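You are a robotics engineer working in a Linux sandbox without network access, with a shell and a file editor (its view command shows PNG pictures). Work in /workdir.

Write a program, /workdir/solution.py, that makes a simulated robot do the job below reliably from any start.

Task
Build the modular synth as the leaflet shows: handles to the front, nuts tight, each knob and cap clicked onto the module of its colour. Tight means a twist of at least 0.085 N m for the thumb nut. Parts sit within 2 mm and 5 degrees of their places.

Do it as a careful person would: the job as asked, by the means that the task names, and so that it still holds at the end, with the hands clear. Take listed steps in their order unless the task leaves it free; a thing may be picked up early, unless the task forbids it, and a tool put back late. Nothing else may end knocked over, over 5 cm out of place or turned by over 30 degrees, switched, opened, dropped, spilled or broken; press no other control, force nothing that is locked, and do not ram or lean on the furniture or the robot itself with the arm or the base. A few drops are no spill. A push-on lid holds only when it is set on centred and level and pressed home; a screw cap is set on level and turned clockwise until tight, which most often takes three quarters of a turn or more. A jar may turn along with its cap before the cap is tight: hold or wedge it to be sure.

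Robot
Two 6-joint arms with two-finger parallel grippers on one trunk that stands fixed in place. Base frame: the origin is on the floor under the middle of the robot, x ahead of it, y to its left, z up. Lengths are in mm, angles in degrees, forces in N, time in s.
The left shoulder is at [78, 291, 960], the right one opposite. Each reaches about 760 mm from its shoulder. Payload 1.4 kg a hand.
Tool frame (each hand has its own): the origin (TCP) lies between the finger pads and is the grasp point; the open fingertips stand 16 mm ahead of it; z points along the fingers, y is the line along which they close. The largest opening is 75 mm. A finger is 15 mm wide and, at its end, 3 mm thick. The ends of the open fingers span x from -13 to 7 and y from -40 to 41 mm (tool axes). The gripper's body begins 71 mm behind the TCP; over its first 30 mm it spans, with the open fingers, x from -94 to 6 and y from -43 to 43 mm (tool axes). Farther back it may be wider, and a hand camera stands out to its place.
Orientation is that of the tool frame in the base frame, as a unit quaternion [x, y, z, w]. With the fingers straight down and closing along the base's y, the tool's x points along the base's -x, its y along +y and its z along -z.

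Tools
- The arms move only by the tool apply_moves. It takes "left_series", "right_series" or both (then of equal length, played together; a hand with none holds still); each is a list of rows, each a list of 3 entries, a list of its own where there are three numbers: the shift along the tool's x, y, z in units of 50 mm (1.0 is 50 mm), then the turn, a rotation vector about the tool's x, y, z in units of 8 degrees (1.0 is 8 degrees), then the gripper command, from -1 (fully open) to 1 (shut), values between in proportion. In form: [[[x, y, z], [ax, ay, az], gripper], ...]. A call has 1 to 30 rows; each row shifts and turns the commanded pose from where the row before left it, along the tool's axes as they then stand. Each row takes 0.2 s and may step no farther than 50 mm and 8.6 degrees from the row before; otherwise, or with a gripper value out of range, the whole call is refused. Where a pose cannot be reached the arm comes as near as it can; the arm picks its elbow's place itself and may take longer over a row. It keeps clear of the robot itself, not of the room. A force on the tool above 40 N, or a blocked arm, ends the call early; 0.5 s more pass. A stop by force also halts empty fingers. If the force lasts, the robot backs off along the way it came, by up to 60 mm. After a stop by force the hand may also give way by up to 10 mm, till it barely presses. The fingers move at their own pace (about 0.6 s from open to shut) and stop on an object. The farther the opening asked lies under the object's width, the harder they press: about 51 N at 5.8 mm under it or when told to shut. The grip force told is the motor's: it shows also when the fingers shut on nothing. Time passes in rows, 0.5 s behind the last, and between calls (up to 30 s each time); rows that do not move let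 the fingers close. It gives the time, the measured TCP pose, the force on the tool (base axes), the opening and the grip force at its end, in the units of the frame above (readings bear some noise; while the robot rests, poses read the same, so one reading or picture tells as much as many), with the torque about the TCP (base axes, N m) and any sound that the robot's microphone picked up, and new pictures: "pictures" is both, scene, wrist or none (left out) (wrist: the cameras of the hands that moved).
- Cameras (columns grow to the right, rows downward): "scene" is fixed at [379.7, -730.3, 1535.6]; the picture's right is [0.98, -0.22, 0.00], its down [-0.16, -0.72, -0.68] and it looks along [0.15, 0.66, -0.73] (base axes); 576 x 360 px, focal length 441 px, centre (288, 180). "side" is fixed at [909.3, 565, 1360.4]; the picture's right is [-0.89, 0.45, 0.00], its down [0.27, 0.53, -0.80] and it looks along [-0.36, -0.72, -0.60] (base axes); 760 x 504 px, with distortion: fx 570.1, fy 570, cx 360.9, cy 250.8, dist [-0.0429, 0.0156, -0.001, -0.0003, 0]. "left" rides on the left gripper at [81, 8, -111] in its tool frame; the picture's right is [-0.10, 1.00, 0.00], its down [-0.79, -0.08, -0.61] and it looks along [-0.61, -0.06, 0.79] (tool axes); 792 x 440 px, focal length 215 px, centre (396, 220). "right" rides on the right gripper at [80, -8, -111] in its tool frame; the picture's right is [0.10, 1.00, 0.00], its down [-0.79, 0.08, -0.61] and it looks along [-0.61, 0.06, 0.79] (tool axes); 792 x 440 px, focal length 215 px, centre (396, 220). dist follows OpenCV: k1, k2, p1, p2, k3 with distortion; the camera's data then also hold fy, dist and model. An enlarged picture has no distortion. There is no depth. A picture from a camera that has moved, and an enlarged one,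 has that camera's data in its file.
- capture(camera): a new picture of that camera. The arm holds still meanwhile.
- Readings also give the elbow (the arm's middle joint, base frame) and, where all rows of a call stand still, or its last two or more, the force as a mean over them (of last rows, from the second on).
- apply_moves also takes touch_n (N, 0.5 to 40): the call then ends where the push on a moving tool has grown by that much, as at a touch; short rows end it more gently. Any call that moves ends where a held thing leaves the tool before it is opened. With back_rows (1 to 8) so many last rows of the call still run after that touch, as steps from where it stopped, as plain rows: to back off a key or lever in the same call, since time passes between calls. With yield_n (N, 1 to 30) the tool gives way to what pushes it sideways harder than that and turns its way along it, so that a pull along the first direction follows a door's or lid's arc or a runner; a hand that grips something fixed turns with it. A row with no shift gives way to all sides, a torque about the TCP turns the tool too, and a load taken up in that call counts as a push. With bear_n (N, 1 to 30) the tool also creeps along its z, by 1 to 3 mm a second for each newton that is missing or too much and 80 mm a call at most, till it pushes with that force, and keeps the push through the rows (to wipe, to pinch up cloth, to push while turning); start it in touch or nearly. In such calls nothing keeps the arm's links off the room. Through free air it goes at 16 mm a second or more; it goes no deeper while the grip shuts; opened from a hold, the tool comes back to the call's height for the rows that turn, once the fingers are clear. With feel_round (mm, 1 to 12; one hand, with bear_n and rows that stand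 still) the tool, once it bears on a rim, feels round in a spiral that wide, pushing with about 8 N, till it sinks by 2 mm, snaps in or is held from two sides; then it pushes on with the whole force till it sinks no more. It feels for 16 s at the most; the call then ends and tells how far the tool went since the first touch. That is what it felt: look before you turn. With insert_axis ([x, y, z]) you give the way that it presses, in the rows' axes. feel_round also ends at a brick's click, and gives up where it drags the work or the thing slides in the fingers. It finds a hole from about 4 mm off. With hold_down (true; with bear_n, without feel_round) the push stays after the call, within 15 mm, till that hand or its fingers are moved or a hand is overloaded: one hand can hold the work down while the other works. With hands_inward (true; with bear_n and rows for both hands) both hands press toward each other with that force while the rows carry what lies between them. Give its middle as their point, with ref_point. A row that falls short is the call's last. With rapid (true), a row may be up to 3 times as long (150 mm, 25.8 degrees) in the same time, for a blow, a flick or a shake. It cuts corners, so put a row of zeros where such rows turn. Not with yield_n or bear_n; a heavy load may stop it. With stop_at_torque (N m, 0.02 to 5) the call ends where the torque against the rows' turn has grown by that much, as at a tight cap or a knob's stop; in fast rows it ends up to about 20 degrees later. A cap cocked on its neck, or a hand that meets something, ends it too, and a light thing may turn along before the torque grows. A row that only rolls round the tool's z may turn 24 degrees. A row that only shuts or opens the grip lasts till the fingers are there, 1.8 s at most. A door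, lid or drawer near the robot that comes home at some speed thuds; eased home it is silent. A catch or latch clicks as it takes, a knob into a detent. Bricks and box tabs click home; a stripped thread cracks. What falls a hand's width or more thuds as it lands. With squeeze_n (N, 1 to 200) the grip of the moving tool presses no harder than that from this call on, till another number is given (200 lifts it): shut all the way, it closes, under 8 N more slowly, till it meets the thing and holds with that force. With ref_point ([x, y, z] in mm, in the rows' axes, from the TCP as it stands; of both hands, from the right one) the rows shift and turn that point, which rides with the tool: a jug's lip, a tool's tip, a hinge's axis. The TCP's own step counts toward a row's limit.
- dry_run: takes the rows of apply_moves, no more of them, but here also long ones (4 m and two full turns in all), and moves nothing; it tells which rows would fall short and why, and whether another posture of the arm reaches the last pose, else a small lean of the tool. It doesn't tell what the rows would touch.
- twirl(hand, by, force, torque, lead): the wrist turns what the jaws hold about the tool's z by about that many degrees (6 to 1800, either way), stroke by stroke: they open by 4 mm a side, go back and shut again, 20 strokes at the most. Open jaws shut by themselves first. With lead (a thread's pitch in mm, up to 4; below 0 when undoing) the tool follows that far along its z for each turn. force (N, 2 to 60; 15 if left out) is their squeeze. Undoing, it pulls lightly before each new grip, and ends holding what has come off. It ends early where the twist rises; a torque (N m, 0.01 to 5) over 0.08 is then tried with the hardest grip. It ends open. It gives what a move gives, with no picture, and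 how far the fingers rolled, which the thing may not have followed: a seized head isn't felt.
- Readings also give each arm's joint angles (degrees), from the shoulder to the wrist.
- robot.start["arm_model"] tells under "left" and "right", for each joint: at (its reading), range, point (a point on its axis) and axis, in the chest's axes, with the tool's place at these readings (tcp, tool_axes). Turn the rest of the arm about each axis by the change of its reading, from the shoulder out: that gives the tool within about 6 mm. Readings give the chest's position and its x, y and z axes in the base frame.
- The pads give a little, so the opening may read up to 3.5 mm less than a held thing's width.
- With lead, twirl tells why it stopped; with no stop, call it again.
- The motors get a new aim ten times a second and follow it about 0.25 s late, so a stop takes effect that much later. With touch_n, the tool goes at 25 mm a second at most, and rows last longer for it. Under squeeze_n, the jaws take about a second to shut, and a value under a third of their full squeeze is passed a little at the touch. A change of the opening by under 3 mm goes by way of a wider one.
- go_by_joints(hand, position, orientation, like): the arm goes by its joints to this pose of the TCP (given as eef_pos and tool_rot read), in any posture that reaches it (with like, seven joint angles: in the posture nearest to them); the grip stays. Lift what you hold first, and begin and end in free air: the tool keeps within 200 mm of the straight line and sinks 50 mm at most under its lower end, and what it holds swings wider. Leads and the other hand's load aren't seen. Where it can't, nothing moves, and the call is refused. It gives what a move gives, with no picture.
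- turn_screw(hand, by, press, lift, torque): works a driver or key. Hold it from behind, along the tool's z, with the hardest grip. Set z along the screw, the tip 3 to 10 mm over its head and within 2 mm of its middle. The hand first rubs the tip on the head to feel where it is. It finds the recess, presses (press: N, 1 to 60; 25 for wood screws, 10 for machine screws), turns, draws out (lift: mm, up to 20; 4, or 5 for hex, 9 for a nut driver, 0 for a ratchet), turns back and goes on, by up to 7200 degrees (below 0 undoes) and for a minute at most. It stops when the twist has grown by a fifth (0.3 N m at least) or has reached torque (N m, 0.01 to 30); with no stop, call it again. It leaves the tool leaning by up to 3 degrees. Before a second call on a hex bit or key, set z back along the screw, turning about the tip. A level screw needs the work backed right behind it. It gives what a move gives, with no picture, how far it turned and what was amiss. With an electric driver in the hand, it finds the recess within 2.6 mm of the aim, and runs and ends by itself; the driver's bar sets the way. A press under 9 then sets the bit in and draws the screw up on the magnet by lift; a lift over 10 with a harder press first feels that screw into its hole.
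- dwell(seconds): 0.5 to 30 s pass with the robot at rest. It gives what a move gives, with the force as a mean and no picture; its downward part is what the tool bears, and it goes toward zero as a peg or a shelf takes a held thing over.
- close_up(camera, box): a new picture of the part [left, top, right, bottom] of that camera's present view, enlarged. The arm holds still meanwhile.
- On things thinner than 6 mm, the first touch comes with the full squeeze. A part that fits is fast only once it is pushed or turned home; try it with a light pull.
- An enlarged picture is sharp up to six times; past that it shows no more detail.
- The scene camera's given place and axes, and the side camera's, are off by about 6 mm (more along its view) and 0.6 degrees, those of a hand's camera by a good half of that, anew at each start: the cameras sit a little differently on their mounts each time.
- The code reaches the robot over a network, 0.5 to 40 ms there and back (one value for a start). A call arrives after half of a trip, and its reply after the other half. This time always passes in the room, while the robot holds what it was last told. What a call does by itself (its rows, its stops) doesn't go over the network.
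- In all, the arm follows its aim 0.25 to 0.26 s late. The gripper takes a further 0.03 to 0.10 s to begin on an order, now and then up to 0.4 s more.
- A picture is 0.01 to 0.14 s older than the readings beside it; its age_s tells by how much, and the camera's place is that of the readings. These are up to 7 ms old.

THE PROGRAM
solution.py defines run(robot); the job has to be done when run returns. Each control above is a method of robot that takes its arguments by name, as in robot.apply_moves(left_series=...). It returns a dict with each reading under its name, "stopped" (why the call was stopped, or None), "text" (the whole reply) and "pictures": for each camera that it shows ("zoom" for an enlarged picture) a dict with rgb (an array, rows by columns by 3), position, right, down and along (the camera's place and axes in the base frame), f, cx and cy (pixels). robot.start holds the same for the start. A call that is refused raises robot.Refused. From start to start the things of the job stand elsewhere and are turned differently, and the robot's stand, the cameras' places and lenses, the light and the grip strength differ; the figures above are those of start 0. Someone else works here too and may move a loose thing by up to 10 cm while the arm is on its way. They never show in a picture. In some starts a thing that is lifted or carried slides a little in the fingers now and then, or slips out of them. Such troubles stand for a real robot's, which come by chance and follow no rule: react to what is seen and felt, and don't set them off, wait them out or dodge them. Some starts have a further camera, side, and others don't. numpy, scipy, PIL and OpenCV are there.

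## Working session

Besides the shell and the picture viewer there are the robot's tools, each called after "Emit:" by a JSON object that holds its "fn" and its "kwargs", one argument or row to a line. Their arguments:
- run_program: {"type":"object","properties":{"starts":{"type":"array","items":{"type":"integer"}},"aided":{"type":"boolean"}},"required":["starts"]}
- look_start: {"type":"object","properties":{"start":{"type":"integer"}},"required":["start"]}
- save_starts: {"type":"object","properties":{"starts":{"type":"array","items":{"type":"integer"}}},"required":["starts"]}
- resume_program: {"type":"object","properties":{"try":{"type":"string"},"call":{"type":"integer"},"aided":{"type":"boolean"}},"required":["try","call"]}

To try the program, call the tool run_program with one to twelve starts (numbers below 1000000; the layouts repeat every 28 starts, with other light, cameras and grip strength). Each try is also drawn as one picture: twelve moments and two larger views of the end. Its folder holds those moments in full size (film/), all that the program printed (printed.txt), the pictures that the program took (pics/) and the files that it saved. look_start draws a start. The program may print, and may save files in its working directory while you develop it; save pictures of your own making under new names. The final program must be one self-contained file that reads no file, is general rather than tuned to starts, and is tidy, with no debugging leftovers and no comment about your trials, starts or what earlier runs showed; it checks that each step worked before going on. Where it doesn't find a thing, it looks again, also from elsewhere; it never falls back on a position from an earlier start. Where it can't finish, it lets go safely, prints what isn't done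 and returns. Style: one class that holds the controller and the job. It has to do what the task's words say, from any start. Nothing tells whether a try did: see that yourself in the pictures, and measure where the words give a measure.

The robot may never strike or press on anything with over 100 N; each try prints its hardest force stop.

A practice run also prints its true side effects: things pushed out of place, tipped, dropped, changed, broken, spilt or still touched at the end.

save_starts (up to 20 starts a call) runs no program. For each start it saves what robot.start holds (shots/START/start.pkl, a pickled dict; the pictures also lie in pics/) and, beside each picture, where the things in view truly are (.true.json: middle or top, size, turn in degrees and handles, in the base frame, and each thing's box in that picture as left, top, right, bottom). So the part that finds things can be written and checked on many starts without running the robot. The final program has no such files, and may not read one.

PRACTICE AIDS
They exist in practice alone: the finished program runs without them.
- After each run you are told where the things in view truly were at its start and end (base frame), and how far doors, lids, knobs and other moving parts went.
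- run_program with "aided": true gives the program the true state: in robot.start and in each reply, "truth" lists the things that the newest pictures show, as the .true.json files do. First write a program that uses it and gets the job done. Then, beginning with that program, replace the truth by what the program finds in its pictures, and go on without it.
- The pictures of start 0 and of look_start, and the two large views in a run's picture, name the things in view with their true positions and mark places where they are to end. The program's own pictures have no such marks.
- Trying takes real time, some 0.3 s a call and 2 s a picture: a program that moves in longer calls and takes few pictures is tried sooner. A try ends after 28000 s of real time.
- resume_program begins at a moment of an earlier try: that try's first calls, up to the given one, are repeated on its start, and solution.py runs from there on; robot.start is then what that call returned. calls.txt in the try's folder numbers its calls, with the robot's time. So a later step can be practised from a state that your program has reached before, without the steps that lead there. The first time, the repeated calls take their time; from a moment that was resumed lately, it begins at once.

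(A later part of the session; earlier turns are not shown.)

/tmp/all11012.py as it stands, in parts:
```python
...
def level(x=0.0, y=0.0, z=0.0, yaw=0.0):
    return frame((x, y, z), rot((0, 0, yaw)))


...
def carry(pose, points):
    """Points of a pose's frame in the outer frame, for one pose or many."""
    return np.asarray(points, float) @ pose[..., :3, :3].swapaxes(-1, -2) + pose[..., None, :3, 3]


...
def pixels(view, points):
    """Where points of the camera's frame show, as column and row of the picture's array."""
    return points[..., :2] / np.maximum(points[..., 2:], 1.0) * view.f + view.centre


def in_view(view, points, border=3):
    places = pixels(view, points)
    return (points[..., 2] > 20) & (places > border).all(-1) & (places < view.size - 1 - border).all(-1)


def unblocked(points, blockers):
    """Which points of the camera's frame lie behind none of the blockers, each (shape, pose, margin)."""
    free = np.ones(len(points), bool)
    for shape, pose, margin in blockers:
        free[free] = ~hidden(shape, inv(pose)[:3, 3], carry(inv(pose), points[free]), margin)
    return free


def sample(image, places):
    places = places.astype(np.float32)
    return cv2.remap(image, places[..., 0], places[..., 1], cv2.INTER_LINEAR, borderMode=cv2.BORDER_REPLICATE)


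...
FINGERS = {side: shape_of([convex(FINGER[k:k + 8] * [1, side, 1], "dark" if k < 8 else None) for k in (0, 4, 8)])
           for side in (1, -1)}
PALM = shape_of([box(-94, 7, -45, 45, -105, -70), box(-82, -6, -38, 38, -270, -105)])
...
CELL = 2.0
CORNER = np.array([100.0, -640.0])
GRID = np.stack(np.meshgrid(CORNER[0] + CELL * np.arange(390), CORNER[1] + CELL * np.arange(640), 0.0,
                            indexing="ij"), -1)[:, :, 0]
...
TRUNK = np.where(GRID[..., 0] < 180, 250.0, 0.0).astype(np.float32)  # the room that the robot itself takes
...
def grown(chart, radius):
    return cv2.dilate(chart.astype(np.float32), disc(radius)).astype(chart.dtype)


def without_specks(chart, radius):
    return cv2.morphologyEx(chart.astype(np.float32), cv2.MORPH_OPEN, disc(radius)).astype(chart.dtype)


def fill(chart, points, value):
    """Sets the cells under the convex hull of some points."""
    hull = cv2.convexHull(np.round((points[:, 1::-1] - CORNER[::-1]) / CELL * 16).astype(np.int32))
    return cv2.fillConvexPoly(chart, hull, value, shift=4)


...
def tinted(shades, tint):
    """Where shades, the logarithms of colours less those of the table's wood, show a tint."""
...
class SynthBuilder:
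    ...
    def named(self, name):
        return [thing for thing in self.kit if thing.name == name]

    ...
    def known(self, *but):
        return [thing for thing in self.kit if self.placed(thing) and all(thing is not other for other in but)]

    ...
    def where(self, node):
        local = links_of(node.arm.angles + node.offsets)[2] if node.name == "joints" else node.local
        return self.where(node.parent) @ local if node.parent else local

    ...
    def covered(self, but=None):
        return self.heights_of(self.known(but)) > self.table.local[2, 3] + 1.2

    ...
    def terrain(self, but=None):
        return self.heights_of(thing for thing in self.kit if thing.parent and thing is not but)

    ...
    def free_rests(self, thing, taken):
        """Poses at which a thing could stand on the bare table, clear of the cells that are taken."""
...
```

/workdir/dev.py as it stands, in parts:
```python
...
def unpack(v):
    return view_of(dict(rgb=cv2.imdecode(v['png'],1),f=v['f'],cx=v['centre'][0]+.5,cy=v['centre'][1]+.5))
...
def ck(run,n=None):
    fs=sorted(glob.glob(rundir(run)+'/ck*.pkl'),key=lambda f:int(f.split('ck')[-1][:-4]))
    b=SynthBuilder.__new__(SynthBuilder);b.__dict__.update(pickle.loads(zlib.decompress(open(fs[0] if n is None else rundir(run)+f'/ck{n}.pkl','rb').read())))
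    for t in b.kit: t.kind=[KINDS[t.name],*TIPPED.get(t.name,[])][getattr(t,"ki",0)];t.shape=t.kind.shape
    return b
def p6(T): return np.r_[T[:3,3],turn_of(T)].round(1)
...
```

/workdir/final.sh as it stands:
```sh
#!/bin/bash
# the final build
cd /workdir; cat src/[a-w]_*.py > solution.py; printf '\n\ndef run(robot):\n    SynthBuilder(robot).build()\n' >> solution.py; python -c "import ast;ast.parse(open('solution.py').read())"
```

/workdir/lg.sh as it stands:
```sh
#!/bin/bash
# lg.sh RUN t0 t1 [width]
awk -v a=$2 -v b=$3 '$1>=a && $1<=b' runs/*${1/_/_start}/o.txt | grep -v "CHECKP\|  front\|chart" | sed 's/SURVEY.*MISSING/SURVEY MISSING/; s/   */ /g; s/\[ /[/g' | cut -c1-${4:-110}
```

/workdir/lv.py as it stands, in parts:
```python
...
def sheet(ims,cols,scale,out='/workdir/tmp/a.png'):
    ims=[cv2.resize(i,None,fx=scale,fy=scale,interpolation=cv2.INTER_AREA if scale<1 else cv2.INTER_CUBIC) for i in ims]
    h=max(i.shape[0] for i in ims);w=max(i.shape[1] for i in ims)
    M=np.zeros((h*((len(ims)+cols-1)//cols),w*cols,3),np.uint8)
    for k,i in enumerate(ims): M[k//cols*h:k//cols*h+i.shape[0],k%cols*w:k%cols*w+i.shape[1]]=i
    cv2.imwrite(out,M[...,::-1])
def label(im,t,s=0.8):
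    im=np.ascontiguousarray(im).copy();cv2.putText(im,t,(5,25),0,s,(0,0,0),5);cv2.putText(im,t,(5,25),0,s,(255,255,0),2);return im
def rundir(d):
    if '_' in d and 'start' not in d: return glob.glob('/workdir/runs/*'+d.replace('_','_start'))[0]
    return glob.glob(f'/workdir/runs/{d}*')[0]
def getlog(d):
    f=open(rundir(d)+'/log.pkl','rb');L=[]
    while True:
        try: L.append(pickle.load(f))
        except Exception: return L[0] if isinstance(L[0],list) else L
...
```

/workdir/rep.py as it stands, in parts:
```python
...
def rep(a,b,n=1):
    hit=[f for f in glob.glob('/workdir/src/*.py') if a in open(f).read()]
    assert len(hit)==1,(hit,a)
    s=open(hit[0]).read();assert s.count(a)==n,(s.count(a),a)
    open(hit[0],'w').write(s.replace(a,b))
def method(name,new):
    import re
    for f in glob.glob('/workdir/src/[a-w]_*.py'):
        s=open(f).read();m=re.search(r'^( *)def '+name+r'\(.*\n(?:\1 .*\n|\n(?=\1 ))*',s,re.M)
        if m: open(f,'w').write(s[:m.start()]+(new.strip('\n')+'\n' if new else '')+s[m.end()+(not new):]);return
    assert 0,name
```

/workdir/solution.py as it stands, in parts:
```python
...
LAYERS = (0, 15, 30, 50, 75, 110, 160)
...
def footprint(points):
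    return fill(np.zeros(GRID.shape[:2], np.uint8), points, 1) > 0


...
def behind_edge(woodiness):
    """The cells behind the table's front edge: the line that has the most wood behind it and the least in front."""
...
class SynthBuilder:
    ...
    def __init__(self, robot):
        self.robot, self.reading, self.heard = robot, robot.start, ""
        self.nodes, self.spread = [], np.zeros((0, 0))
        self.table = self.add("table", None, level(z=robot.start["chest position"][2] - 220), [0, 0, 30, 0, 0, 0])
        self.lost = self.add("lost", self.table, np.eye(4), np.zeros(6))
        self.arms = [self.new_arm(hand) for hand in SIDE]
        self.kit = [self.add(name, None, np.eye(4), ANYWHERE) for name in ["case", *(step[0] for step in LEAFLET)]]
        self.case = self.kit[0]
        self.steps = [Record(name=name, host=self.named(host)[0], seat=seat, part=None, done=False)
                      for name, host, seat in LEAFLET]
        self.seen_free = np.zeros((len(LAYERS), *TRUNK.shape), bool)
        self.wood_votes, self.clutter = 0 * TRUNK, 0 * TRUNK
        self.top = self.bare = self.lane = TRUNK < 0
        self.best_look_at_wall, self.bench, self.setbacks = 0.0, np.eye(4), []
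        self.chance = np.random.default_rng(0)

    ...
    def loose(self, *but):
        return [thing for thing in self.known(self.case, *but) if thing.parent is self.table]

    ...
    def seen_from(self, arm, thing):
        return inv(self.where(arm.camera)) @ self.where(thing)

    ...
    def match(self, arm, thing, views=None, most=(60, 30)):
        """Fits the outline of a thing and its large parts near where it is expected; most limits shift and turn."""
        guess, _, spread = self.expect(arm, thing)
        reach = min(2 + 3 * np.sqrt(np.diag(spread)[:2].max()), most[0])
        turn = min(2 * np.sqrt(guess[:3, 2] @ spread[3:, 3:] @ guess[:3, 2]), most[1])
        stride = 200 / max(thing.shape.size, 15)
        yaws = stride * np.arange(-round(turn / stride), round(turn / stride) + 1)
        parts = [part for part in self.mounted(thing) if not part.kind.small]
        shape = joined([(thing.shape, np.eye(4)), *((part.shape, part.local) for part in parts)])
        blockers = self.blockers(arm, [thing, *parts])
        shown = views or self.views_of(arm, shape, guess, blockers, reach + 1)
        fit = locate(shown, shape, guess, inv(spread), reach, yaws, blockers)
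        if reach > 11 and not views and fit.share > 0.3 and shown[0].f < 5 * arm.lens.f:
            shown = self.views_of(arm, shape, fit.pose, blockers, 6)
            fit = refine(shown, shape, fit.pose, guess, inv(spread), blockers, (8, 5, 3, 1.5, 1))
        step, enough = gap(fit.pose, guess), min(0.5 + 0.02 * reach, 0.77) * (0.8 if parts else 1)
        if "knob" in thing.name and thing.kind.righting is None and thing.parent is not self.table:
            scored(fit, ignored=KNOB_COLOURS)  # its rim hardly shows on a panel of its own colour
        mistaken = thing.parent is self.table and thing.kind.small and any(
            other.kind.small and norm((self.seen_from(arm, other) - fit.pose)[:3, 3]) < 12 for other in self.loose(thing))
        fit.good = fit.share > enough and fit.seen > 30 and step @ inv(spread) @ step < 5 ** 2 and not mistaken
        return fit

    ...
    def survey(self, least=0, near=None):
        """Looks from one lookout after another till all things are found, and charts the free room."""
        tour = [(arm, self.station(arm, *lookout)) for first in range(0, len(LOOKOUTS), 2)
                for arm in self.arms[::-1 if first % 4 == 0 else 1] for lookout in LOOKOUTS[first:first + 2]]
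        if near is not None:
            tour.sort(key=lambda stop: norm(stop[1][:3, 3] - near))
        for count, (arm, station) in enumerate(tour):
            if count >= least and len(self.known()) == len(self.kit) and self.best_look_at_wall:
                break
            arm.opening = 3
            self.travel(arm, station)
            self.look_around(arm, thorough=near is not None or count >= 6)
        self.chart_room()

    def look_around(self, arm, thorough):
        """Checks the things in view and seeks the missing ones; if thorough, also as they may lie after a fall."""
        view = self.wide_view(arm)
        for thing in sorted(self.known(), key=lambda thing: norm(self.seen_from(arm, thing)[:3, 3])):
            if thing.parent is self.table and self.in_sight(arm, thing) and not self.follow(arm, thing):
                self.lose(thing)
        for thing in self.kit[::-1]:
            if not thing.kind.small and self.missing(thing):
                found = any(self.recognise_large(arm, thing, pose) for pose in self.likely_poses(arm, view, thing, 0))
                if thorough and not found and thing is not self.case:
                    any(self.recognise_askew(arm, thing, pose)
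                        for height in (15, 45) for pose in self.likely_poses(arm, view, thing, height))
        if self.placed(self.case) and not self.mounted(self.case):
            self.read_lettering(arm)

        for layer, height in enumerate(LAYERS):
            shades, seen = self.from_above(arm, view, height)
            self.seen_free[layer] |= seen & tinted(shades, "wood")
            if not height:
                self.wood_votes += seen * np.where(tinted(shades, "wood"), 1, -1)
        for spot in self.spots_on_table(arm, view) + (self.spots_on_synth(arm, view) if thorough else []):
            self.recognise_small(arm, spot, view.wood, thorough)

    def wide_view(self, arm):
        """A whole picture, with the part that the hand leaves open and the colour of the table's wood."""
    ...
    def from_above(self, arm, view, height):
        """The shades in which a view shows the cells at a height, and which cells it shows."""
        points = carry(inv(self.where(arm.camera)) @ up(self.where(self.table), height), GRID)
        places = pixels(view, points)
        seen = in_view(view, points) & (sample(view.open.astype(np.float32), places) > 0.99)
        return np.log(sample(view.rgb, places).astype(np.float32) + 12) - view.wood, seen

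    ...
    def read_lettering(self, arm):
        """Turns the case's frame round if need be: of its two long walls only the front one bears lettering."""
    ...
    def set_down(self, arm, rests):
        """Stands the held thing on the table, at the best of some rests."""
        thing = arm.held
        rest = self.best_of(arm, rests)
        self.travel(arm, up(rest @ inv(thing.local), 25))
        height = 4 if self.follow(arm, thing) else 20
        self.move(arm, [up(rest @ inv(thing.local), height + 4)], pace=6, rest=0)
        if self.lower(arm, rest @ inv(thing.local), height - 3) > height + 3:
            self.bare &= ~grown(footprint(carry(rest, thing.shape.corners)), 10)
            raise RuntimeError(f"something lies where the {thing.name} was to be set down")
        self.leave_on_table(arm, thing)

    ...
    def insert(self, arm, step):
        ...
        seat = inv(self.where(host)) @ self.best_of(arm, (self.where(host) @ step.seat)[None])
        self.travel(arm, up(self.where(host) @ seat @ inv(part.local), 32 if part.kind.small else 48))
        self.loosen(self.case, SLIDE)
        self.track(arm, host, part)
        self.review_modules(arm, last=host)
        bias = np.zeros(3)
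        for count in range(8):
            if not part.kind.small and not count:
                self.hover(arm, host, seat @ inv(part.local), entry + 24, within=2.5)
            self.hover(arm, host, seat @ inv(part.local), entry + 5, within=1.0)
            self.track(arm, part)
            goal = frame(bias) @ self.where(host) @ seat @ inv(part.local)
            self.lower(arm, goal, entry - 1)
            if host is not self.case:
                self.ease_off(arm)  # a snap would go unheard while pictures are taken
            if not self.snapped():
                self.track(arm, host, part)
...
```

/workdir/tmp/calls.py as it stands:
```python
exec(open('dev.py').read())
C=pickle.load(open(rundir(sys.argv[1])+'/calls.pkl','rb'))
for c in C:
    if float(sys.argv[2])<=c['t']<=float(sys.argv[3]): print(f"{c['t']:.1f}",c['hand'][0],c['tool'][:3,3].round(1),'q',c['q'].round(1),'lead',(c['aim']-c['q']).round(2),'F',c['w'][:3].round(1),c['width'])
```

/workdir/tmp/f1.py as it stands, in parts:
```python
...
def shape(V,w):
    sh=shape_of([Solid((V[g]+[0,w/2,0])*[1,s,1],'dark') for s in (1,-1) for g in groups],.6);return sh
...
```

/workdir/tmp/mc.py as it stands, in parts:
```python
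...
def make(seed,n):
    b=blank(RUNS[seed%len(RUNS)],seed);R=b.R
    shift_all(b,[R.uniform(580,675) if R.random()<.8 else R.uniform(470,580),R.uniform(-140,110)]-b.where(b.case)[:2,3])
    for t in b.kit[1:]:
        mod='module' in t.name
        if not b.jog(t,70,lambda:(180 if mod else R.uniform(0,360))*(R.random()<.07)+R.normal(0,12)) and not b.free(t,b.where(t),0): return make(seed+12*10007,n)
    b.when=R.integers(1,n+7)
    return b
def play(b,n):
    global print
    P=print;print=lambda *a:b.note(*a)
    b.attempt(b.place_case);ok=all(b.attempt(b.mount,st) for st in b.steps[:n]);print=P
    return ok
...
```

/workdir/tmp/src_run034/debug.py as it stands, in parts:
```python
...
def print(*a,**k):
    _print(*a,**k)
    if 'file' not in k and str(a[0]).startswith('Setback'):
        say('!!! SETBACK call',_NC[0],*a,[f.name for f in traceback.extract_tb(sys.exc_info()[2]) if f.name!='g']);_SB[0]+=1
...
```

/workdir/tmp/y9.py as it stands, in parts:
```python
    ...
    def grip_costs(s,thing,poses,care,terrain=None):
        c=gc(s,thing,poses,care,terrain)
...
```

View /workdir/tmp/a.png

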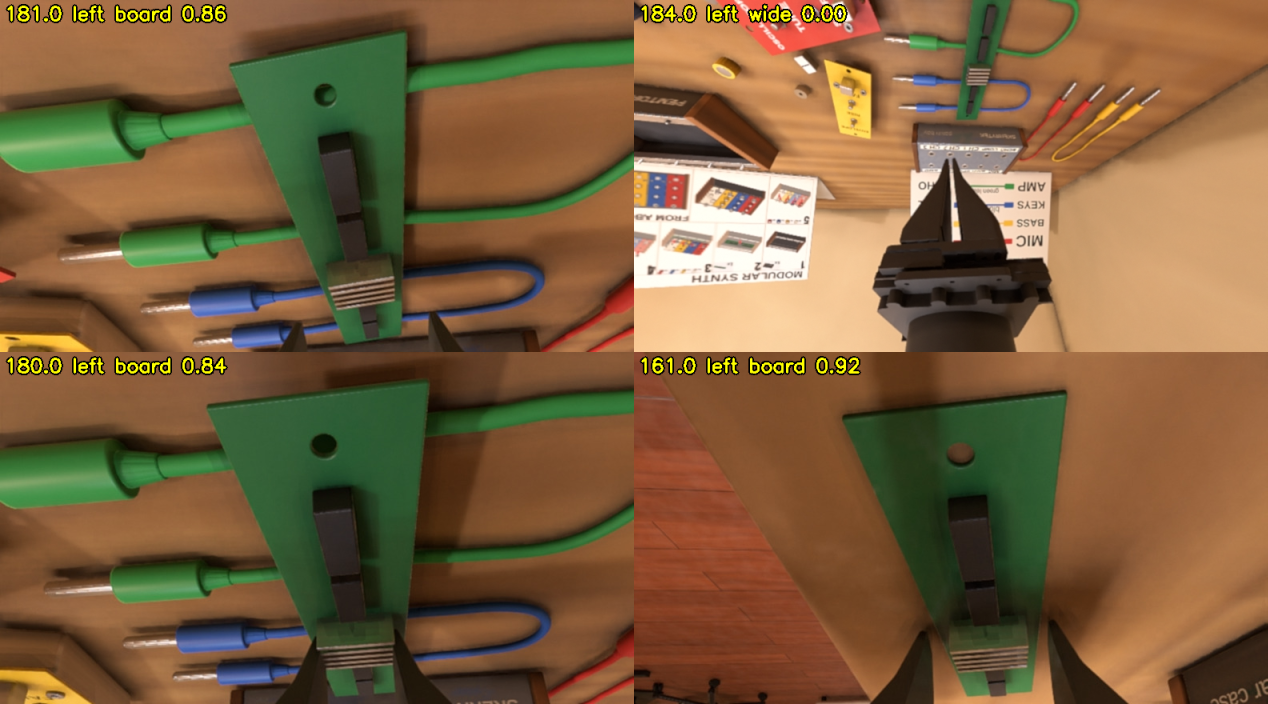

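```bash
cd /workdir && cat > tmp/d1.py <<'E'
exec(open('dev.py').read())
b=ck('035_18',474)
t=b.named('board')[0];print(t.parent.name,p6(b.where(t)),p6(b.where(b.case)))
t.parent=b.table
ter=b.terrain(but=t)
tk=b.grip_costs(t,b.where(t)[None],0.3,ter)[0]
seat=b.where(b.case)@b.steps[0].seat
ft=b.grip_costs(t,seat[None],1.4,ter)[0]
f0=b.grip_costs(t,seat[None],1.4,None)[0]
print('taking',tk);print('fit',ft);print('fit0',f0)
print(len(b.free_rests(t,b.lane|b.covered(but=t))))
for k in b.known(): print(k.name,k.parent.name,p6(b.where(k)))
im=np.dstack([b.bare*120,b.covered()*200,np.clip(b.clutter-740,0,200)]).astype(np.uint8)
sheet([im[::-1,::-1],np.dstack([np.clip(128+b.wood_votes*20,0,255)]*3).astype(np.uint8)[::-1,::-1]],1,1.5)
E
python tmp/d1.py
```

```text
table [524.3 407.4 744.5  -4.2  -4.7 -89.7] [503.2 -89.8 739.6   0.    0.1 -12. ]
taking [[[ inf  inf 1.37 0.18 0.01 0.02 1.59 1.71 1.91 2.17 2.49 2.88 3.33 3.85 4.44]
  [ inf  inf  inf  inf  inf  inf  inf  inf  inf  inf  inf  inf  inf  inf  inf]]

 [[ inf  inf  inf  inf  inf  inf  inf  inf  inf  inf  inf  inf  inf  inf  inf]
  [ inf  inf  inf  inf  inf  inf  inf  inf  inf  inf  inf  inf  inf  inf  inf]]]
fit [[[ inf  inf  inf  inf  inf  inf  inf  inf  inf  inf  inf  inf  inf  inf  inf]
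  [ inf  inf  inf 8.59 2.78 0.61 0.47 1.02 1.88 3.05 4.53 7.67  inf  inf  inf]]

 [[ inf  inf  inf  inf  inf  inf  inf  inf  inf  inf  inf  inf  inf  inf  inf]
  [ inf  inf  inf  inf  inf  inf  inf  inf  inf  inf  inf  inf  inf  inf  inf]]]
fit0 [[[  inf   inf   inf   inf   inf   inf   inf   inf   inf   inf   inf   inf   inf   inf   inf]
  [  inf   inf   inf  8.59  2.78  0.61  0.47  1.02  1.88  3.05  4.53  6.32  8.42 10.83 13.54]]

 [[  inf   inf   inf   inf   inf   inf   inf   inf   inf   inf   inf   inf   inf 21.17 19.08]
  [  inf   inf   inf   inf   inf   inf   inf   inf   inf   inf   inf   inf   inf   inf   inf]]]
341
case table [503.2 -89.8 739.6   0.    0.1 -12. ]
board table [524.3 407.4 744.5  -4.2  -4.7 -89.7]
red module table [471.8 220.8 739.6  -0.    0.  -74.9]
blue module table [ 546.7 -363.2  739.6   -0.    -0.1   -0. ]
yellow module table [583.1 223.5 739.6   0.   -0.  -16.7]
white module table [ 644.5 -294.6  739.7   -0.    -0.1    5.5]
nut table [572.8 151.9 739.6   0.    0.   -0. ]
nut table [468.5 134.7 739.6  -0.    0.   -0. ]
nut table [523.3 105.2 739.6  -0.    0.   14.8]
nut table [ 464.6 -282.1  739.6   -0.     0.     0. ]
red knob table [ 546.5 -316.4  739.6   -0.    -0.     0. ]
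red knob table [ 526.2 -410.3  739.6   -0.    -0.    -0. ]
blue knob table [ 452.5 -318.8  739.6   -0.    -0.    -0. ]
blue knob table [ 496.7 -279.3  739.7    0.    -0.   -45. ]
yellow knob table [544.2  80.4 739.7   0.   -0.   -0. ]
yellow knob table [ 541.4 -261.2  739.6   -0.    -0.    -0.1]
cap table [529.4 184.3 739.6   0.    0.   18.5]
cap table [ 437.2 -398.6  739.6    0.     0.   -10.6]
```

View /workdir/tmp/a.png

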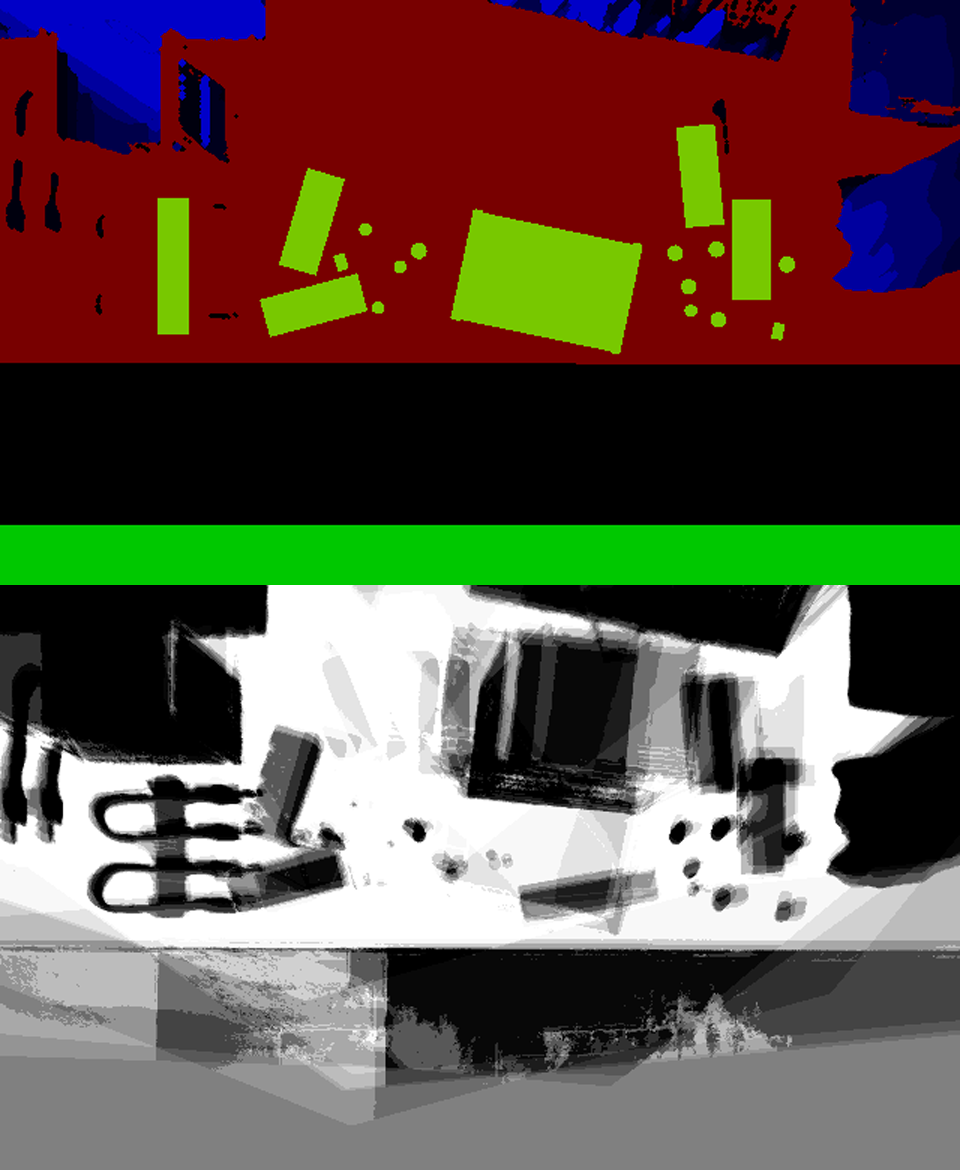

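```bash
cd /workdir && python ov.py 035_15 | cut -c1-200 | head -30; python tmp/calls.py 035_18 180 184 | cut -c1-200; cat tmp/mc.py
```

```text
##### 035_15x59
  57 survey missing []
57 FORCED red 50 48 21.470515213327452: <red l h-1 l48 e124> v-1.2e117
82 FORCED red 50 40 19.32578094445224: <red l h-1 l40 e108> v-1.0e101
105 FORCED red 50 44 20.425750907982554: <red l h-1 l44 e103> v-0.8e138
126 CASE: 25.4 [584.7 -63.2 -2.9] -> [390 -60 -2.9] ('right', '[-32 -109 53] h-0 <board r h113 l12 e96> v-1.9e113 <yellow r h15 l12 e102> v-0.5e123 <nut l h-30 l12 e85> v-0.8e93xxx
  251 survey missing [] <case r h-3 l16 e59>x
291 board: <board r h0 l12 e112> v-1.3e94[1.2 -0.2][0.9 0 ]
323 red: <red l h59 l12 e56>
  !!! 360 c426 something is in the way to the case [ mount insert hover insist] v2.0e83x7
  379 survey missing []
379 red: <red l h90 l14 e80> v-1.2e90[0.9 0.8][0.9 0.6]
419 blue: <blue r h5 l12 e60> v-0.4e96[0.8 0.9][0.7 0.6]
460 yellow:
460 CASE: 17.2 [393.8 -65.2 -7.9] -> [454 -60 -7.9] ('right', '[-32 -109 53] h-0
  491 survey missing [] <case r h-8 l12 e120>xxx <yellow l h3 l16 e50> v-0.0e62[0.8 0.9][1.1 0.5]
572 white: <white r h0 l12 e57> v-0.6e109[0.3 0.1]
  657 survey missing []
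668 END calls 750 real 1034
180.6 l [ 459.5 -142.9  761. ] q [-45.7  70.5  45.4  33.7 -17.  -32.8] lead [-0.11  0.23 -0.44  0.85 -0.32 -0.05] F [-7.6  6.8  0.5] 46.2
181.9 l [ 457.5 -140.2  758.2] q [-45.7  70.   47.1  32.9 -17.  -32.8] lead [-0.18  0.24 -1.04  1.62 -0.5  -0.39] F [ 6.3 -6.9 -0.3] 46.5
183.2 l [ 456.2 -138.8  757.2] q [-45.7  70.3  46.3  34.  -17.  -32.9] lead [-0.18 -0.08  0.24 -0.12 -0.5  -0.28] F [ 1.3 -1.1 -0.8] 38.3
# planner-only simulation on perturbed layouts: mc.py first last [steps]
import os;os.environ['OMP_NUM_THREADS']=os.environ['OPENBLAS_NUM_THREADS']='1'
exec(open('/workdir/dev.py').read().replace("/workdir/tmp/all.py",f"/tmp/all{os.getpid()}.py"))
cv2.setNumThreads(1)
RUNS=[d.split('/')[-1].replace('start','') for d in sorted(glob.glob('/workdir/runs/032_*'))]
class Sim(SynthBuilder):
    def note(s,*a): s.log.append(' '.join(map(str,a)))
    def put(s,t,P):
        s.attach(t,s.table,level(*P[:2,3],0,yaw_of(P)),np.zeros(6))
    def free(s,t,P,gapmm=8):
        f=footprint(carry(P,t.shape.corners));far=min(norm(P[:2,3]-[60,300]),norm(P[:2,3]-[60,-300]))
        if 'module' in t.name: H=P@level(-47);far=max(far,min(norm(H[:2,3]-[60,300]),norm(H[:2,3]-[60,-300]))-s.slack)
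        return far<(640 if t.kind.small else 690) and not (grown(f,gapmm)&(s.covered(but=t)|~s.top)).any() and s.bare[f].mean()>.9
    def jog(s,t,most,turn,least=0):
        for _ in range(25):
            a=s.R.uniform(0,2*np.pi);r=s.R.uniform(least,most)
            P=level(r*np.cos(a),r*np.sin(a))@s.where(t)@level(yaw=turn())
            if s.free(t,P): s.put(t,P);s.bare|=grown(s.covered(),8)&s.top;s.clutter[s.bare]=s.table.local[2,3];return True
    def approach(s,t):
        s.n+=1
        if s.n==s.when and t is not s.case and s.jog(t,100,lambda:0,40):
            s.note('MOVED',t.name,p6(s.where(t))[[0,1,5]]);raise RuntimeError('moved')
    def pick(s,plan):
        s.approach(plan.thing);T=s.where(plan.thing)@plan.grip.pose;lean=np.degrees(np.arccos(min(1,-T[2,2])))
        s.note('pick',plan.thing.name,plan.arm.hand[0],hl(T),'w',plan.grip.width,f'cost {plan.cost:.0f}');s.worst=max(s.worst,plan.cost);s.lean=max(s.lean,lean);s.wide+=plan.grip.width>40
        s.last=plan
    def shift(s,plan): s.pick(plan);s.put(plan.thing,plan.rest@level(*s.R.normal(0,2,2)));s.note('  to',p6(plan.rest)[[0,1,5]])
    def grasp(s,arm,t,grip): s.g=grip
    def track(s,*a):pass
    def follow(s,*a):pass
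    def move(s,arm,route,pace):
        way=(route[0]-s.where(arm.tool))[:2,3];way*=1-20/norm(way)
        r=(s.where(s.case)[:3,:3]@s.g.pose[:3,3])[:2];turn=6*(r[0]*way[1]-r[1]*way[0])/norm(way)/110
        old=s.where(s.case);s.put(s.case,level(*(way+s.R.normal(0,4,2)))@old@level(yaw=turn));s.slides+=1;s.note('SLIDE',p6(old)[[0,1,5]],p6(s.where(s.case))[[0,1,5]],'mounted',len(s.mounted(s.case)),arm.hand,hl(s.g.pose))
    def leave_on_table(s,*a):pass
    def get_ready(s):pass
    def survey(s,*a,**k):pass
    def withdraw(s):pass
    def recover(s):
        s.lane=TRUNK<0
        for t in s.kit:
            if t.parent is s.lost: t.parent=s.table
    def insert(s,arm,step): step.part=s.last.thing;s.attach(step.part,step.host,step.seat,np.zeros(6))
    def click_on(s,*a):pass
    def settle(s,*a):pass
    def screw_down(s,arm,step): s.plan_strokes(step.part)
def blank(run,seed):
    b=ck(run);b.__class__=Sim;b.R=np.random.default_rng(seed);b.log=[];b.setbacks=[];b.n=b.worst=b.lean=b.slides=b.wide=b.when=0;b.slack=int(os.environ.get('SLACK',0))
    return b
def shift_all(b,d):
    d=np.round(np.array(d)/CELL)
    for k in('top','bare','clutter'):
        c=getattr(b,k);setattr(b,k,cv2.warpAffine(c.astype(np.float32),np.array([[1,0,d[1]],[0,1,d[0]]]),c.shape[::-1],borderMode=cv2.BORDER_REPLICATE).astype(c.dtype))
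    for t in b.kit: t.local=level(*(d*CELL))@t.local
def make(seed,n):
    b=blank(RUNS[seed%len(RUNS)],seed);R=b.R
    shift_all(b,[R.uniform(580,675) if R.random()<.8 else R.uniform(470,580),R.uniform(-140,110)]-b.where(b.case)[:2,3])
    for t in b.kit[1:]:
        mod='module' in t.name
        if not b.jog(t,70,lambda:(180 if mod else R.uniform(0,360))*(R.random()<.07)+R.normal(0,12)) and not b.free(t,b.where(t),0): return make(seed+12*10007,n)
    b.when=R.integers(1,n+7)
    return b
def play(b,n):
    global print
    P=print;print=lambda *a:b.note(*a)
    b.attempt(b.place_case);ok=all(b.attempt(b.mount,st) for st in b.steps[:n]);print=P
    return ok
def exact(case,mods,run='032_84'):
    b=blank(run,0);shift_all(b,np.array(case[:2])-b.where(b.case)[:2,3]);b.put(b.case,level(*case[:2],0,case[2]+90))
    for c,m in zip(SLOTS,mods): b.put(b.named(c+' module')[0],level(*m[:2],0,m[2]+90))
    b.bare|=grown(b.covered(),8)&b.top;b.clutter[b.bare]=b.table.local[2,3]
    return b
if __name__=='__main__':
    n=int(sys.argv[3]) if len(sys.argv)>3 else 17
    if sys.argv[1]=='x':
        b=exact((643,-72,-94),[(711,216,-96),(583,-330,-91),(725,126,-75),(629,-243,-99)]);t0=time.time();print(play(b,5),time.time()-t0,*b.log,sep='\n');sys.exit()
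    for seed in range(int(sys.argv[1]),int(sys.argv[2])):
        t0=time.time();b=make(seed,n);ok=play(b,n)
        print(seed,'ok' if ok else 'FAIL',f'picks {b.n} slides {b.slides} worst {b.worst:.0f} lean {b.lean:.0f} wide {b.wide} t {time.time()-t0:.0f}',set(l for l in b.log if l.startswith('Setback') and 'moved' not in l) or '',flush=True)
        if len(sys.argv)>4: print(*b.log,sep='\n')
```

```bash
cd /workdir && ./lg.sh 035_15 340 372 150 | head -60; python tmp/calls.py 035_15 352 362 | cut -c1-200
```

```text
340 #206 l red module sh 0.98 n 802 sur 1.7 d [-0.3 -1. -0.5 -0.1 0.1 -0. ]
342 #207 l red module sh 0.98 n 791 sur 1.8 d [0.5 -0. 1.4 -0.1 -0. -0.1]
342 #208 l red module sh 0.97 n 792 sur 1.1 d [-0.4 -0.3 1. -0. 0.1 0. ]
344 #209 l red module sh 0.97 n 795 sur 0.9 d [0. -0.7 0.9 -0. -0. 0.1]
345 grasped red module l [540. 162. 787.] h59 l12 F [4.4, -1.2, -0.4] Tz 0.03 w 11.4 elb 56.0
345 in hand [0.7 0.2 -0.3 0.1 -0.3 -0.5]
346 #210 l red module sh 0.98 n 706 sur 0.7 d [-0.7 0.3 0.7 0. 0.1 -0.1]
356 #211 l case sh 0.89 n 1422 sur 1.7 d [0.4 -1.6 1.7 -0.3 0.3 -0.3]
356 #212 l red module sh 0.98 n 725 sur 0.3 d [-0. 0.1 0.3 0. -0. -0. ]
358 #213 l case sh 0.88 n 1402 sur 1.9 d [0.2 1. -1. 0. 0.1 0.2]
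360 !!! SETBACK call 426 Setback: something is in the way to the case. ['attempt', 'mount', 'insert', 'hover', 'insist']
368 #214 l red module sh 0.98 n 727 sur 1.0 d [0. -0.2 -0. -0.2 -0.1 -0.2]
370 lowered 2.0 [-2.5 0.6] l [505. 262. 789.] h0 l12 F [-0.6, -1.9, 7.7] Tz 0.16 w 11.7 elb 83.0
355.8 l [355.8  19.3 863.8] q [-44.   31.7  89.   50.6  -9.9 -54.6] lead [-0.22 -0.12  0.1  -1.14 -0.38 -0.52] F [ 3.3 -3.1 -1.8] 11.4
358.0 l [356.5  18.8 848.6] q [-43.9  32.7  90.8  47.5 -10.2 -55.2] lead [ 0.27  0.78 -0.44 -0.63 -0.52 -0.28] F [-0.9  0.9  1.2] 11.4
359.9 l [354.7  20.3 837. ] q [-43.8  33.8  92.   45.9 -10.3 -54.9] lead [ 0.28  1.29  0.56 -2.71 -0.34  0.4 ] F [-1.8  0.5 24.2] 11.4
361.5 l [352.7  22.4 851.8] q [-43.8  32.6  90.5  49.3 -10.3 -54.9] lead [ 0.19 -0.21 -0.45  0.21 -0.34  0.34] F [-0.7 -0.5 -3.4] 11.4
```

```bash
cd /workdir && grep -n "wide" src/debug.py | cut -c1-260; cat > tmp/d2.py <<'E'
exec(open('dev.py').read())
ims=[]
for run in sys.argv[1:]:
    b=ck(run);L=getlog(run);z=b.table.local[2,3]
    W=[];
    first=[l for l in open(rundir(run)+'/o.txt')]
    for l in first:
        if 'SURVEY' in l: break
        if ' wide ' in l: W.append(L[int(l.split('#')[1].split()[0])])
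    votes=0*TRUNK;v2=0*TRUNK
    for e in W:
        view=unpack(e['views'][0]);cam=e['cam'];T=inv(cam)@e['tool']
        bl=[(PALM,T,2)]+[(FINGERS[s],T@level(y=s*e['width']/2),2) for s in (1,-1)]
        rays=np.dstack([(np.dstack(np.meshgrid(*map(np.arange,view.size)))-view.centre)/view.f,np.ones(view.size[::-1])])
        op=unblocked(400*rays.reshape(-1,3),bl).reshape(rays.shape[:2])
        pts=carry(inv(cam)@b.where(b.table),GRID);pl=pixels(view,pts);seen=in_view(view,pts)&(sample(op.astype(np.float32),pl)>.99)
        sh=np.log(sample(view.rgb,pl).astype(np.float32)+12);r,g,bb=np.moveaxis(sh,-1,0)
        sh-=np.median(sh[seen&(r>g+.1)&(g>bb+.1)&(abs(GRID[...,0]-520)<110)],0)
        wood=tinted(sh,'wood');eye=cam[:3,3];hid=np.zeros(TRUNK.shape,np.uint8)
        for t in b.known():
            c=carry(b.where(t),t.shape.corners);fill(hid,eye+(c-eye)*(eye[2]-z)/(eye[2]-c[:,2:]),1)
        hid=grown(hid,8)>0
        votes+=seen*np.where(wood,1,-1*~hid)
        other=grown(without_specks(seen&~wood&~hid,2),4)
        v2+=np.where(other,-1,seen&wood)
    n1=b.top&~without_specks(~b.seen_free[0]|(votes<0),2);n2=b.top&~without_specks(~b.seen_free[0]|(v2<0),2)
    im=np.dstack([b.bare*120+n1*60,b.covered()*250+0*n1,n2*160]).astype(np.uint8)[::-1,::-1][60:340,40:600]
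    ims.append(label(im,f'{run} {len(W)}',.5))
sheet(ims,3,.85)
E
python tmp/d2.py $(ls runs | grep ^032 | sed 's/start//')
```

```text
35:        view.logged=1;say(f'  #{_N[0]} wide',arm.hand)
36:        _log(hand=arm.hand,name='wide',views=[{**_pack(view),'png':cv2.imencode('.png',view.rgb)[1]}],marks=[],share=0,cam=s.where(arm.camera),table=s.table.local[2,3],open=np.packbits(view.open))Traceback (most recent call last):
  File "/workdir/tmp/d2.py", line 12, in <module>
    view=unpack(e['views'][0]);cam=e['cam'];T=inv(cam)@e['tool']
                                                       ~^^^^^^^^
KeyError: 'tool'
```

View /workdir/tmp/a.png

```text
The path /workdir/tmp/a.png does not exist. Please provide a valid path.
```

```bash
cd /workdir && python - <<'E'
s=open('tmp/d2.py').read()
a=s.index(";T=inv(cam)");b=s.index("        pts=")
s=s[:a]+"\n        op=np.unpackbits(e['open'])[:view.size[0]*view.size[1]].reshape(view.size[::-1])\n"+s[b:]
s=s.replace("inv(cam)@b.where(b.table)","inv(cam)@level(z=e['table'])")
open('tmp/d2.py','w').write(s)
E
python tmp/d2.py $(ls runs | grep ^032 | sed 's/start//')
```

```text
(no output)
```

View /workdir/tmp/a.png

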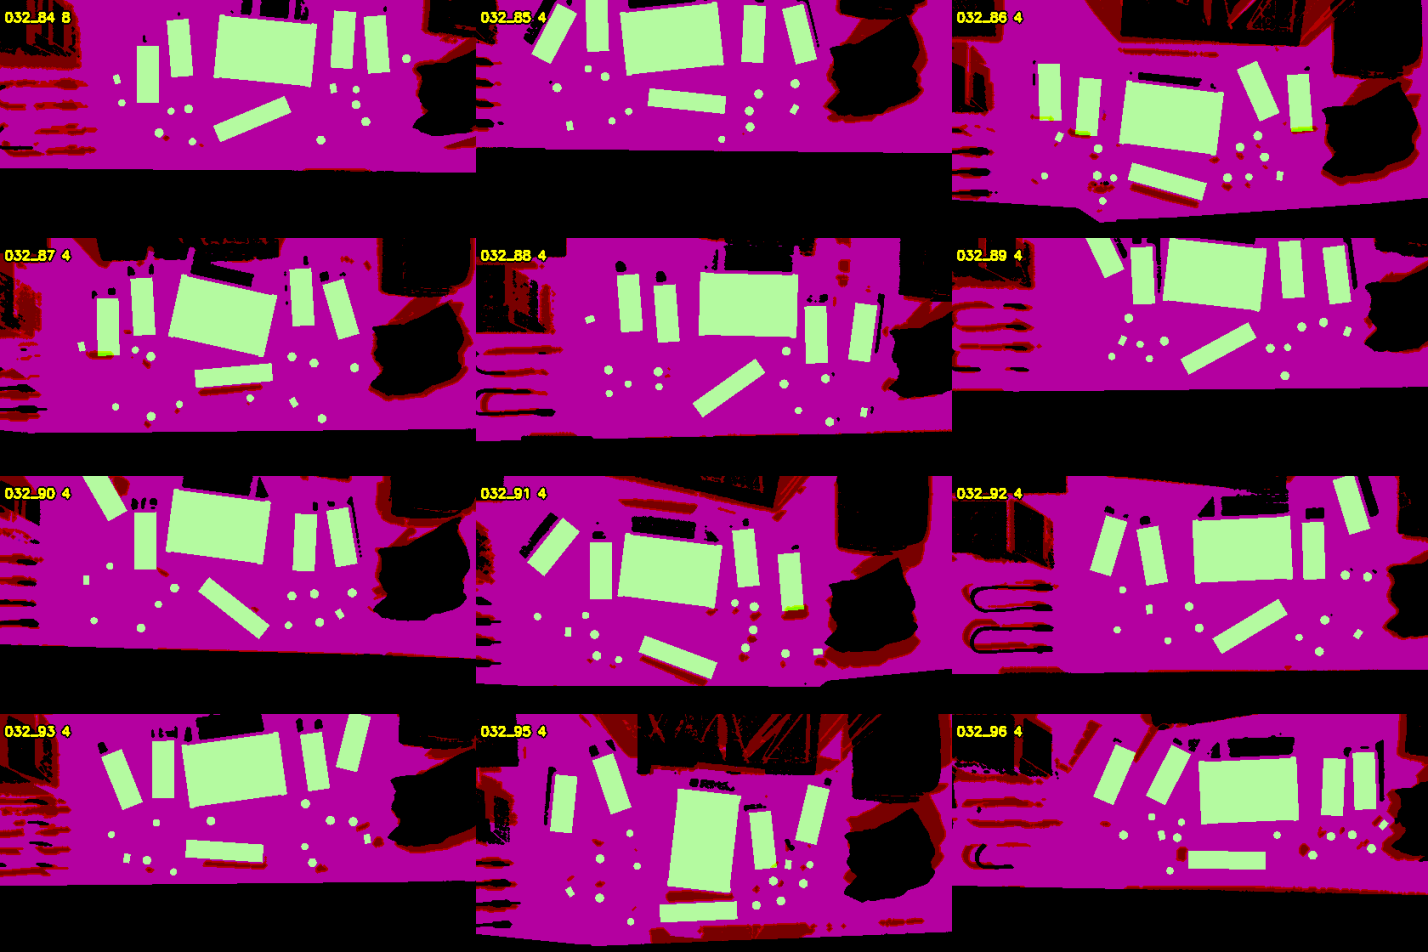

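```bash
cd /workdir && pkill -f mc.py; cat tmp/mcA.txt tmp/mcB.txt | awk '$2!="ok" || /Setback/'; wc -l tmp/mc?.txt; cat rep.py; cat > tmp/e68.py <<'E'
from rep import *
rep('''        for count, (arm, station) in enumerate(tour):
''','''        looks = []
        for count, (arm, station) in enumerate(tour):
''')
rep('''            self.look_around(arm, thorough=near is not None or count >= 6)
        self.chart_room()
''','''            view = self.wide_view(arm)
            self.look_around(arm, view, thorough=near is not None or count >= 6)
            looks.append(self.look_at_table(arm, view))
        self.chart_room(looks)
''')
rep('''    def look_around(self, arm, thorough):''','''    def look_around(self, arm, view, thorough):''')
rep('''        view = self.wide_view(arm)
        for thing in sorted(self.known(), key=''','''        for thing in sorted(self.known(), key=''')
rep('''            self.read_lettering(arm)

        for layer, height in enumerate(LAYERS):
            shades, seen = self.from_above(arm, view, height)
            self.seen_free[layer] |= seen & tinted(shades, "wood")
            if not height:
                self.wood_votes += seen * np.where(tinted(shades, "wood"), 1, -1)
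''','''            self.read_lettering(arm)
''')
method('chart_room','''    def look_at_table(self, arm, view):
        """Where a view shows wood through the cells of each layer, and where it shows something else on the table."""
        layers = [self.from_above(arm, view, height) for height in LAYERS]
        wood = np.array([seen & tinted(shades, "wood") for shades, seen in layers])
        return Record(eye=self.where(arm.camera)[:3, 3], wood=wood, other=layers[0][1] & ~wood[0])

    def behind_kit(self, eye):
        """The cells that the known things hide from an eye."""
        cells, depth = TRUNK < 0, self.table.local[2, 3] - eye[2]
        for thing in self.known():
            rays = carry(self.where(thing), thing.shape.corners) - eye
            cells |= footprint(eye + rays * depth / rays[:, 2:])
        return cells

    def chart_room(self, looks):
        """Charts the table's top, its bare part, and how high what else stands on it may be.

        One sight of wood frees a cell of tall things, but for thin ones such as leads it takes a majority.
        """
        for look in looks:
            foreign = grown(without_specks(look.other & ~grown(self.behind_kit(look.eye), 18), 2), 4)
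            self.bare_votes += np.where(foreign, -1, look.wood[0])
            self.wood_votes += np.where(look.other, -1, look.wood[0])
            self.seen_free |= look.wood
        self.top = behind_edge(np.sign(self.wood_votes))
        self.seen_free[0] |= grown(self.covered(), 8)
        self.bare = self.top & ~without_specks(~self.seen_free[0] | (self.bare_votes < 0), 2)
        heights = np.append(LAYERS, 220)[np.cumprod(~self.seen_free, 0).sum(0)] * ~self.bare * ~grown(~self.top, 6)
        self.clutter = (self.table.local[2, 3] + without_specks(heights, 4)).astype(np.float32)
''')
rep('''        self.wood_votes, self.clutter = 0 * TRUNK, 0 * TRUNK
''','''        self.wood_votes, self.bare_votes, self.clutter = 0 * TRUNK, 0 * TRUNK, 0 * TRUNK
''')
rep('''            self.bare &= ~grown(footprint(carry(rest, thing.shape.corners)), 10)
''','''            taken = grown(footprint(carry(rest, thing.shape.corners)), 10)
            self.bare[taken], self.bare_votes[taken] = False, -4
''')
rep('entry + 24, within=2.5)','entry + 24, within=1.6)')
rep('''        mistaken = thing.parent is self.table and thing.kind.small and any(
            other.kind.small and norm((self.seen_from(arm, other) - fit.pose)[:3, 3]) < 12 for other in self.loose(thing))
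''','''        neighbours = [self.seen_from(arm, other) for other in self.loose(thing) if other.kind.small]
        mistaken = (thing.parent is self.table and thing.kind.small
                    and any(norm((pose - fit.pose)[:3, 3]) < 12 for pose in neighbours))
''')
E
PYTHONPATH=. python tmp/e68.py && ./final.sh && awk 'length>120' solution.py; grep -n "look_around\|chart_room" src/*.py | cut -c1-200
```

```text
1070 FAIL picks 0 slides 0 worst 0 lean 0 wide 0 t 15 {'Setback: no hand can bring the board from where it was seen to its seat.', 'Setback: there is no room for the board.'}
1071 FAIL picks 0 slides 0 worst 0 lean 0 wide 0 t 71 {'Setback: there is no room for the board.'}
50 FAIL picks 3 slides 1 worst 30 lean 24 wide 0 t 6 {'Setback: no hand can bring the board from where it was seen to its seat.'}
  73 tmp/mcA.txt
  58 tmp/mcB.txt
 131 total
import glob
def rep(a,b,n=1):
    hit=[f for f in glob.glob('/workdir/src/*.py') if a in open(f).read()]
    assert len(hit)==1,(hit,a)
    s=open(hit[0]).read();assert s.count(a)==n,(s.count(a),a)
    open(hit[0],'w').write(s.replace(a,b))
def method(name,new):
    import re
    for f in glob.glob('/workdir/src/[a-w]_*.py'):
        s=open(f).read();m=re.search(r'^( *)def '+name+r'\(.*\n(?:\1 .*\n|\n(?=\1 ))*',s,re.M)
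        if m: open(f,'w').write(s[:m.start()]+(new.strip('\n')+'\n' if new else '')+s[m.end()+(not new):]);return
    assert 0,name
src/h_survey.py:16:            self.look_around(arm, view, thorough=near is not None or count >= 6)
src/h_survey.py:18:        self.chart_room(looks)
src/h_survey.py:20:    def look_around(self, arm, view, thorough):
src/h_survey.py:195:    def chart_room(self, looks):
```

```bash
cd /workdir && cat > tmp/d3.py <<'E'
import sys;A=sys.argv[1:];sys.argv=sys.argv[:1]
exec(open('/workdir/tmp/mc.py').read().split("if __name__")[0])
def pic(b,t):
    im=np.dstack([b.bare*90,b.covered()*200,np.clip(b.clutter-740,0,200)]).astype(np.uint8)
    for k in b.known():
        if not k.kind.small:
            p=carry(b.where(k),[[-47,0,0]])[0];cv2.circle(im,tuple(int(v) for v in((p[:2]-CORNER)/CELL)[::-1]),3,(255,0,0),-1)
    return label(im[::-1,::-1][20:340,40:600],t,.5)
ims=[]
for a in A:
    seed=int(a);os.environ['SLACK']='100' if seed>=1000 else '0';n=5 if seed>=1000 else 17
    b=make(seed,n);ims.append(pic(b,a));print('##',a,p6(b.where(b.case)),p6(b.where(b.kit[1])));ok=play(b,min(n,5));print(ok,*b.log[:14],sep='\n');ims.append(pic(b,a))
sheet(ims,2,.9)
E
python tmp/d3.py 1070 1071 50
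```

```text
## 1070 [ 673.4 -115.3  738.3   -0.     0.1   -7.1] [ 492.5 -142.3  738.4    0.     0.    -8.2]
False
Setback: there is no room for the board.
Setback: there is no room for the board.
Setback: there is no room for the board.
Setback: there is no room for the board.
Setback: there is no room for the board.
Setback: there is no room for the board.
Setback: there is no room for the board.
Setback: no hand can bring the board from where it was seen to its seat.
Setback: no hand can bring the board from where it was seen to its seat.
Setback: no hand can bring the board from where it was seen to its seat.
Setback: no hand can bring the board from where it was seen to its seat.
Setback: no hand can bring the board from where it was seen to its seat.
Setback: no hand can bring the board from where it was seen to its seat.
Setback: no hand can bring the board from where it was seen to its seat.
## 1071 [662.1 -82.8 740.2  -0.    0.1 -12.6] [ 542.9 -115.7  740.2    0.     0.   -14.5]
False
Setback: there is no room for the board.
Setback: there is no room for the board.
Setback: there is no room for the board.
Setback: there is no room for the board.
Setback: there is no room for the board.
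Setback: there is no room for the board.
Setback: there is no room for the board.
Setback: there is no room for the board.
Setback: there is no room for the board.
Setback: there is no room for the board.
Setback: there is no room for the board.
Setback: there is no room for the board.
Setback: there is no room for the board.
Setback: there is no room for the board.
## 50 [659.4  -3.3 738.3  -0.    0.1  -7.1] [494.7  17.5 738.4   0.    0.  -22.1]
False
pick board l [495.  19. 758.] h68 l-8 w 28 cost 30
  to [568. 308. 165.]
pick blue knob r [528. -94. 758.] h21 l16 w 19 cost 7
  to [ 496. -232.    0.]
pick yellow knob r [ 574. -144.  758.] h51 l24 w 19 cost 8
  to [ 580. -232.    0.]
SLIDE [659.4  -3.3  -7.1] [534.2 -33.1 -11.8] mounted 0 right [ -34. -109.   52.] h-0 l32
Setback: no hand can bring the board from where it was seen to its seat.
Setback: no hand can bring the board from where it was seen to its seat.
Setback: no hand can bring the board from where it was seen to its seat.
Setback: no hand can bring the board from where it was seen to its seat.
Setback: no hand can bring the board from where it was seen to its seat.
Setback: no hand can bring the board from where it was seen to its seat.
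Setback: no hand can bring the board from where it was seen to its seat.
```

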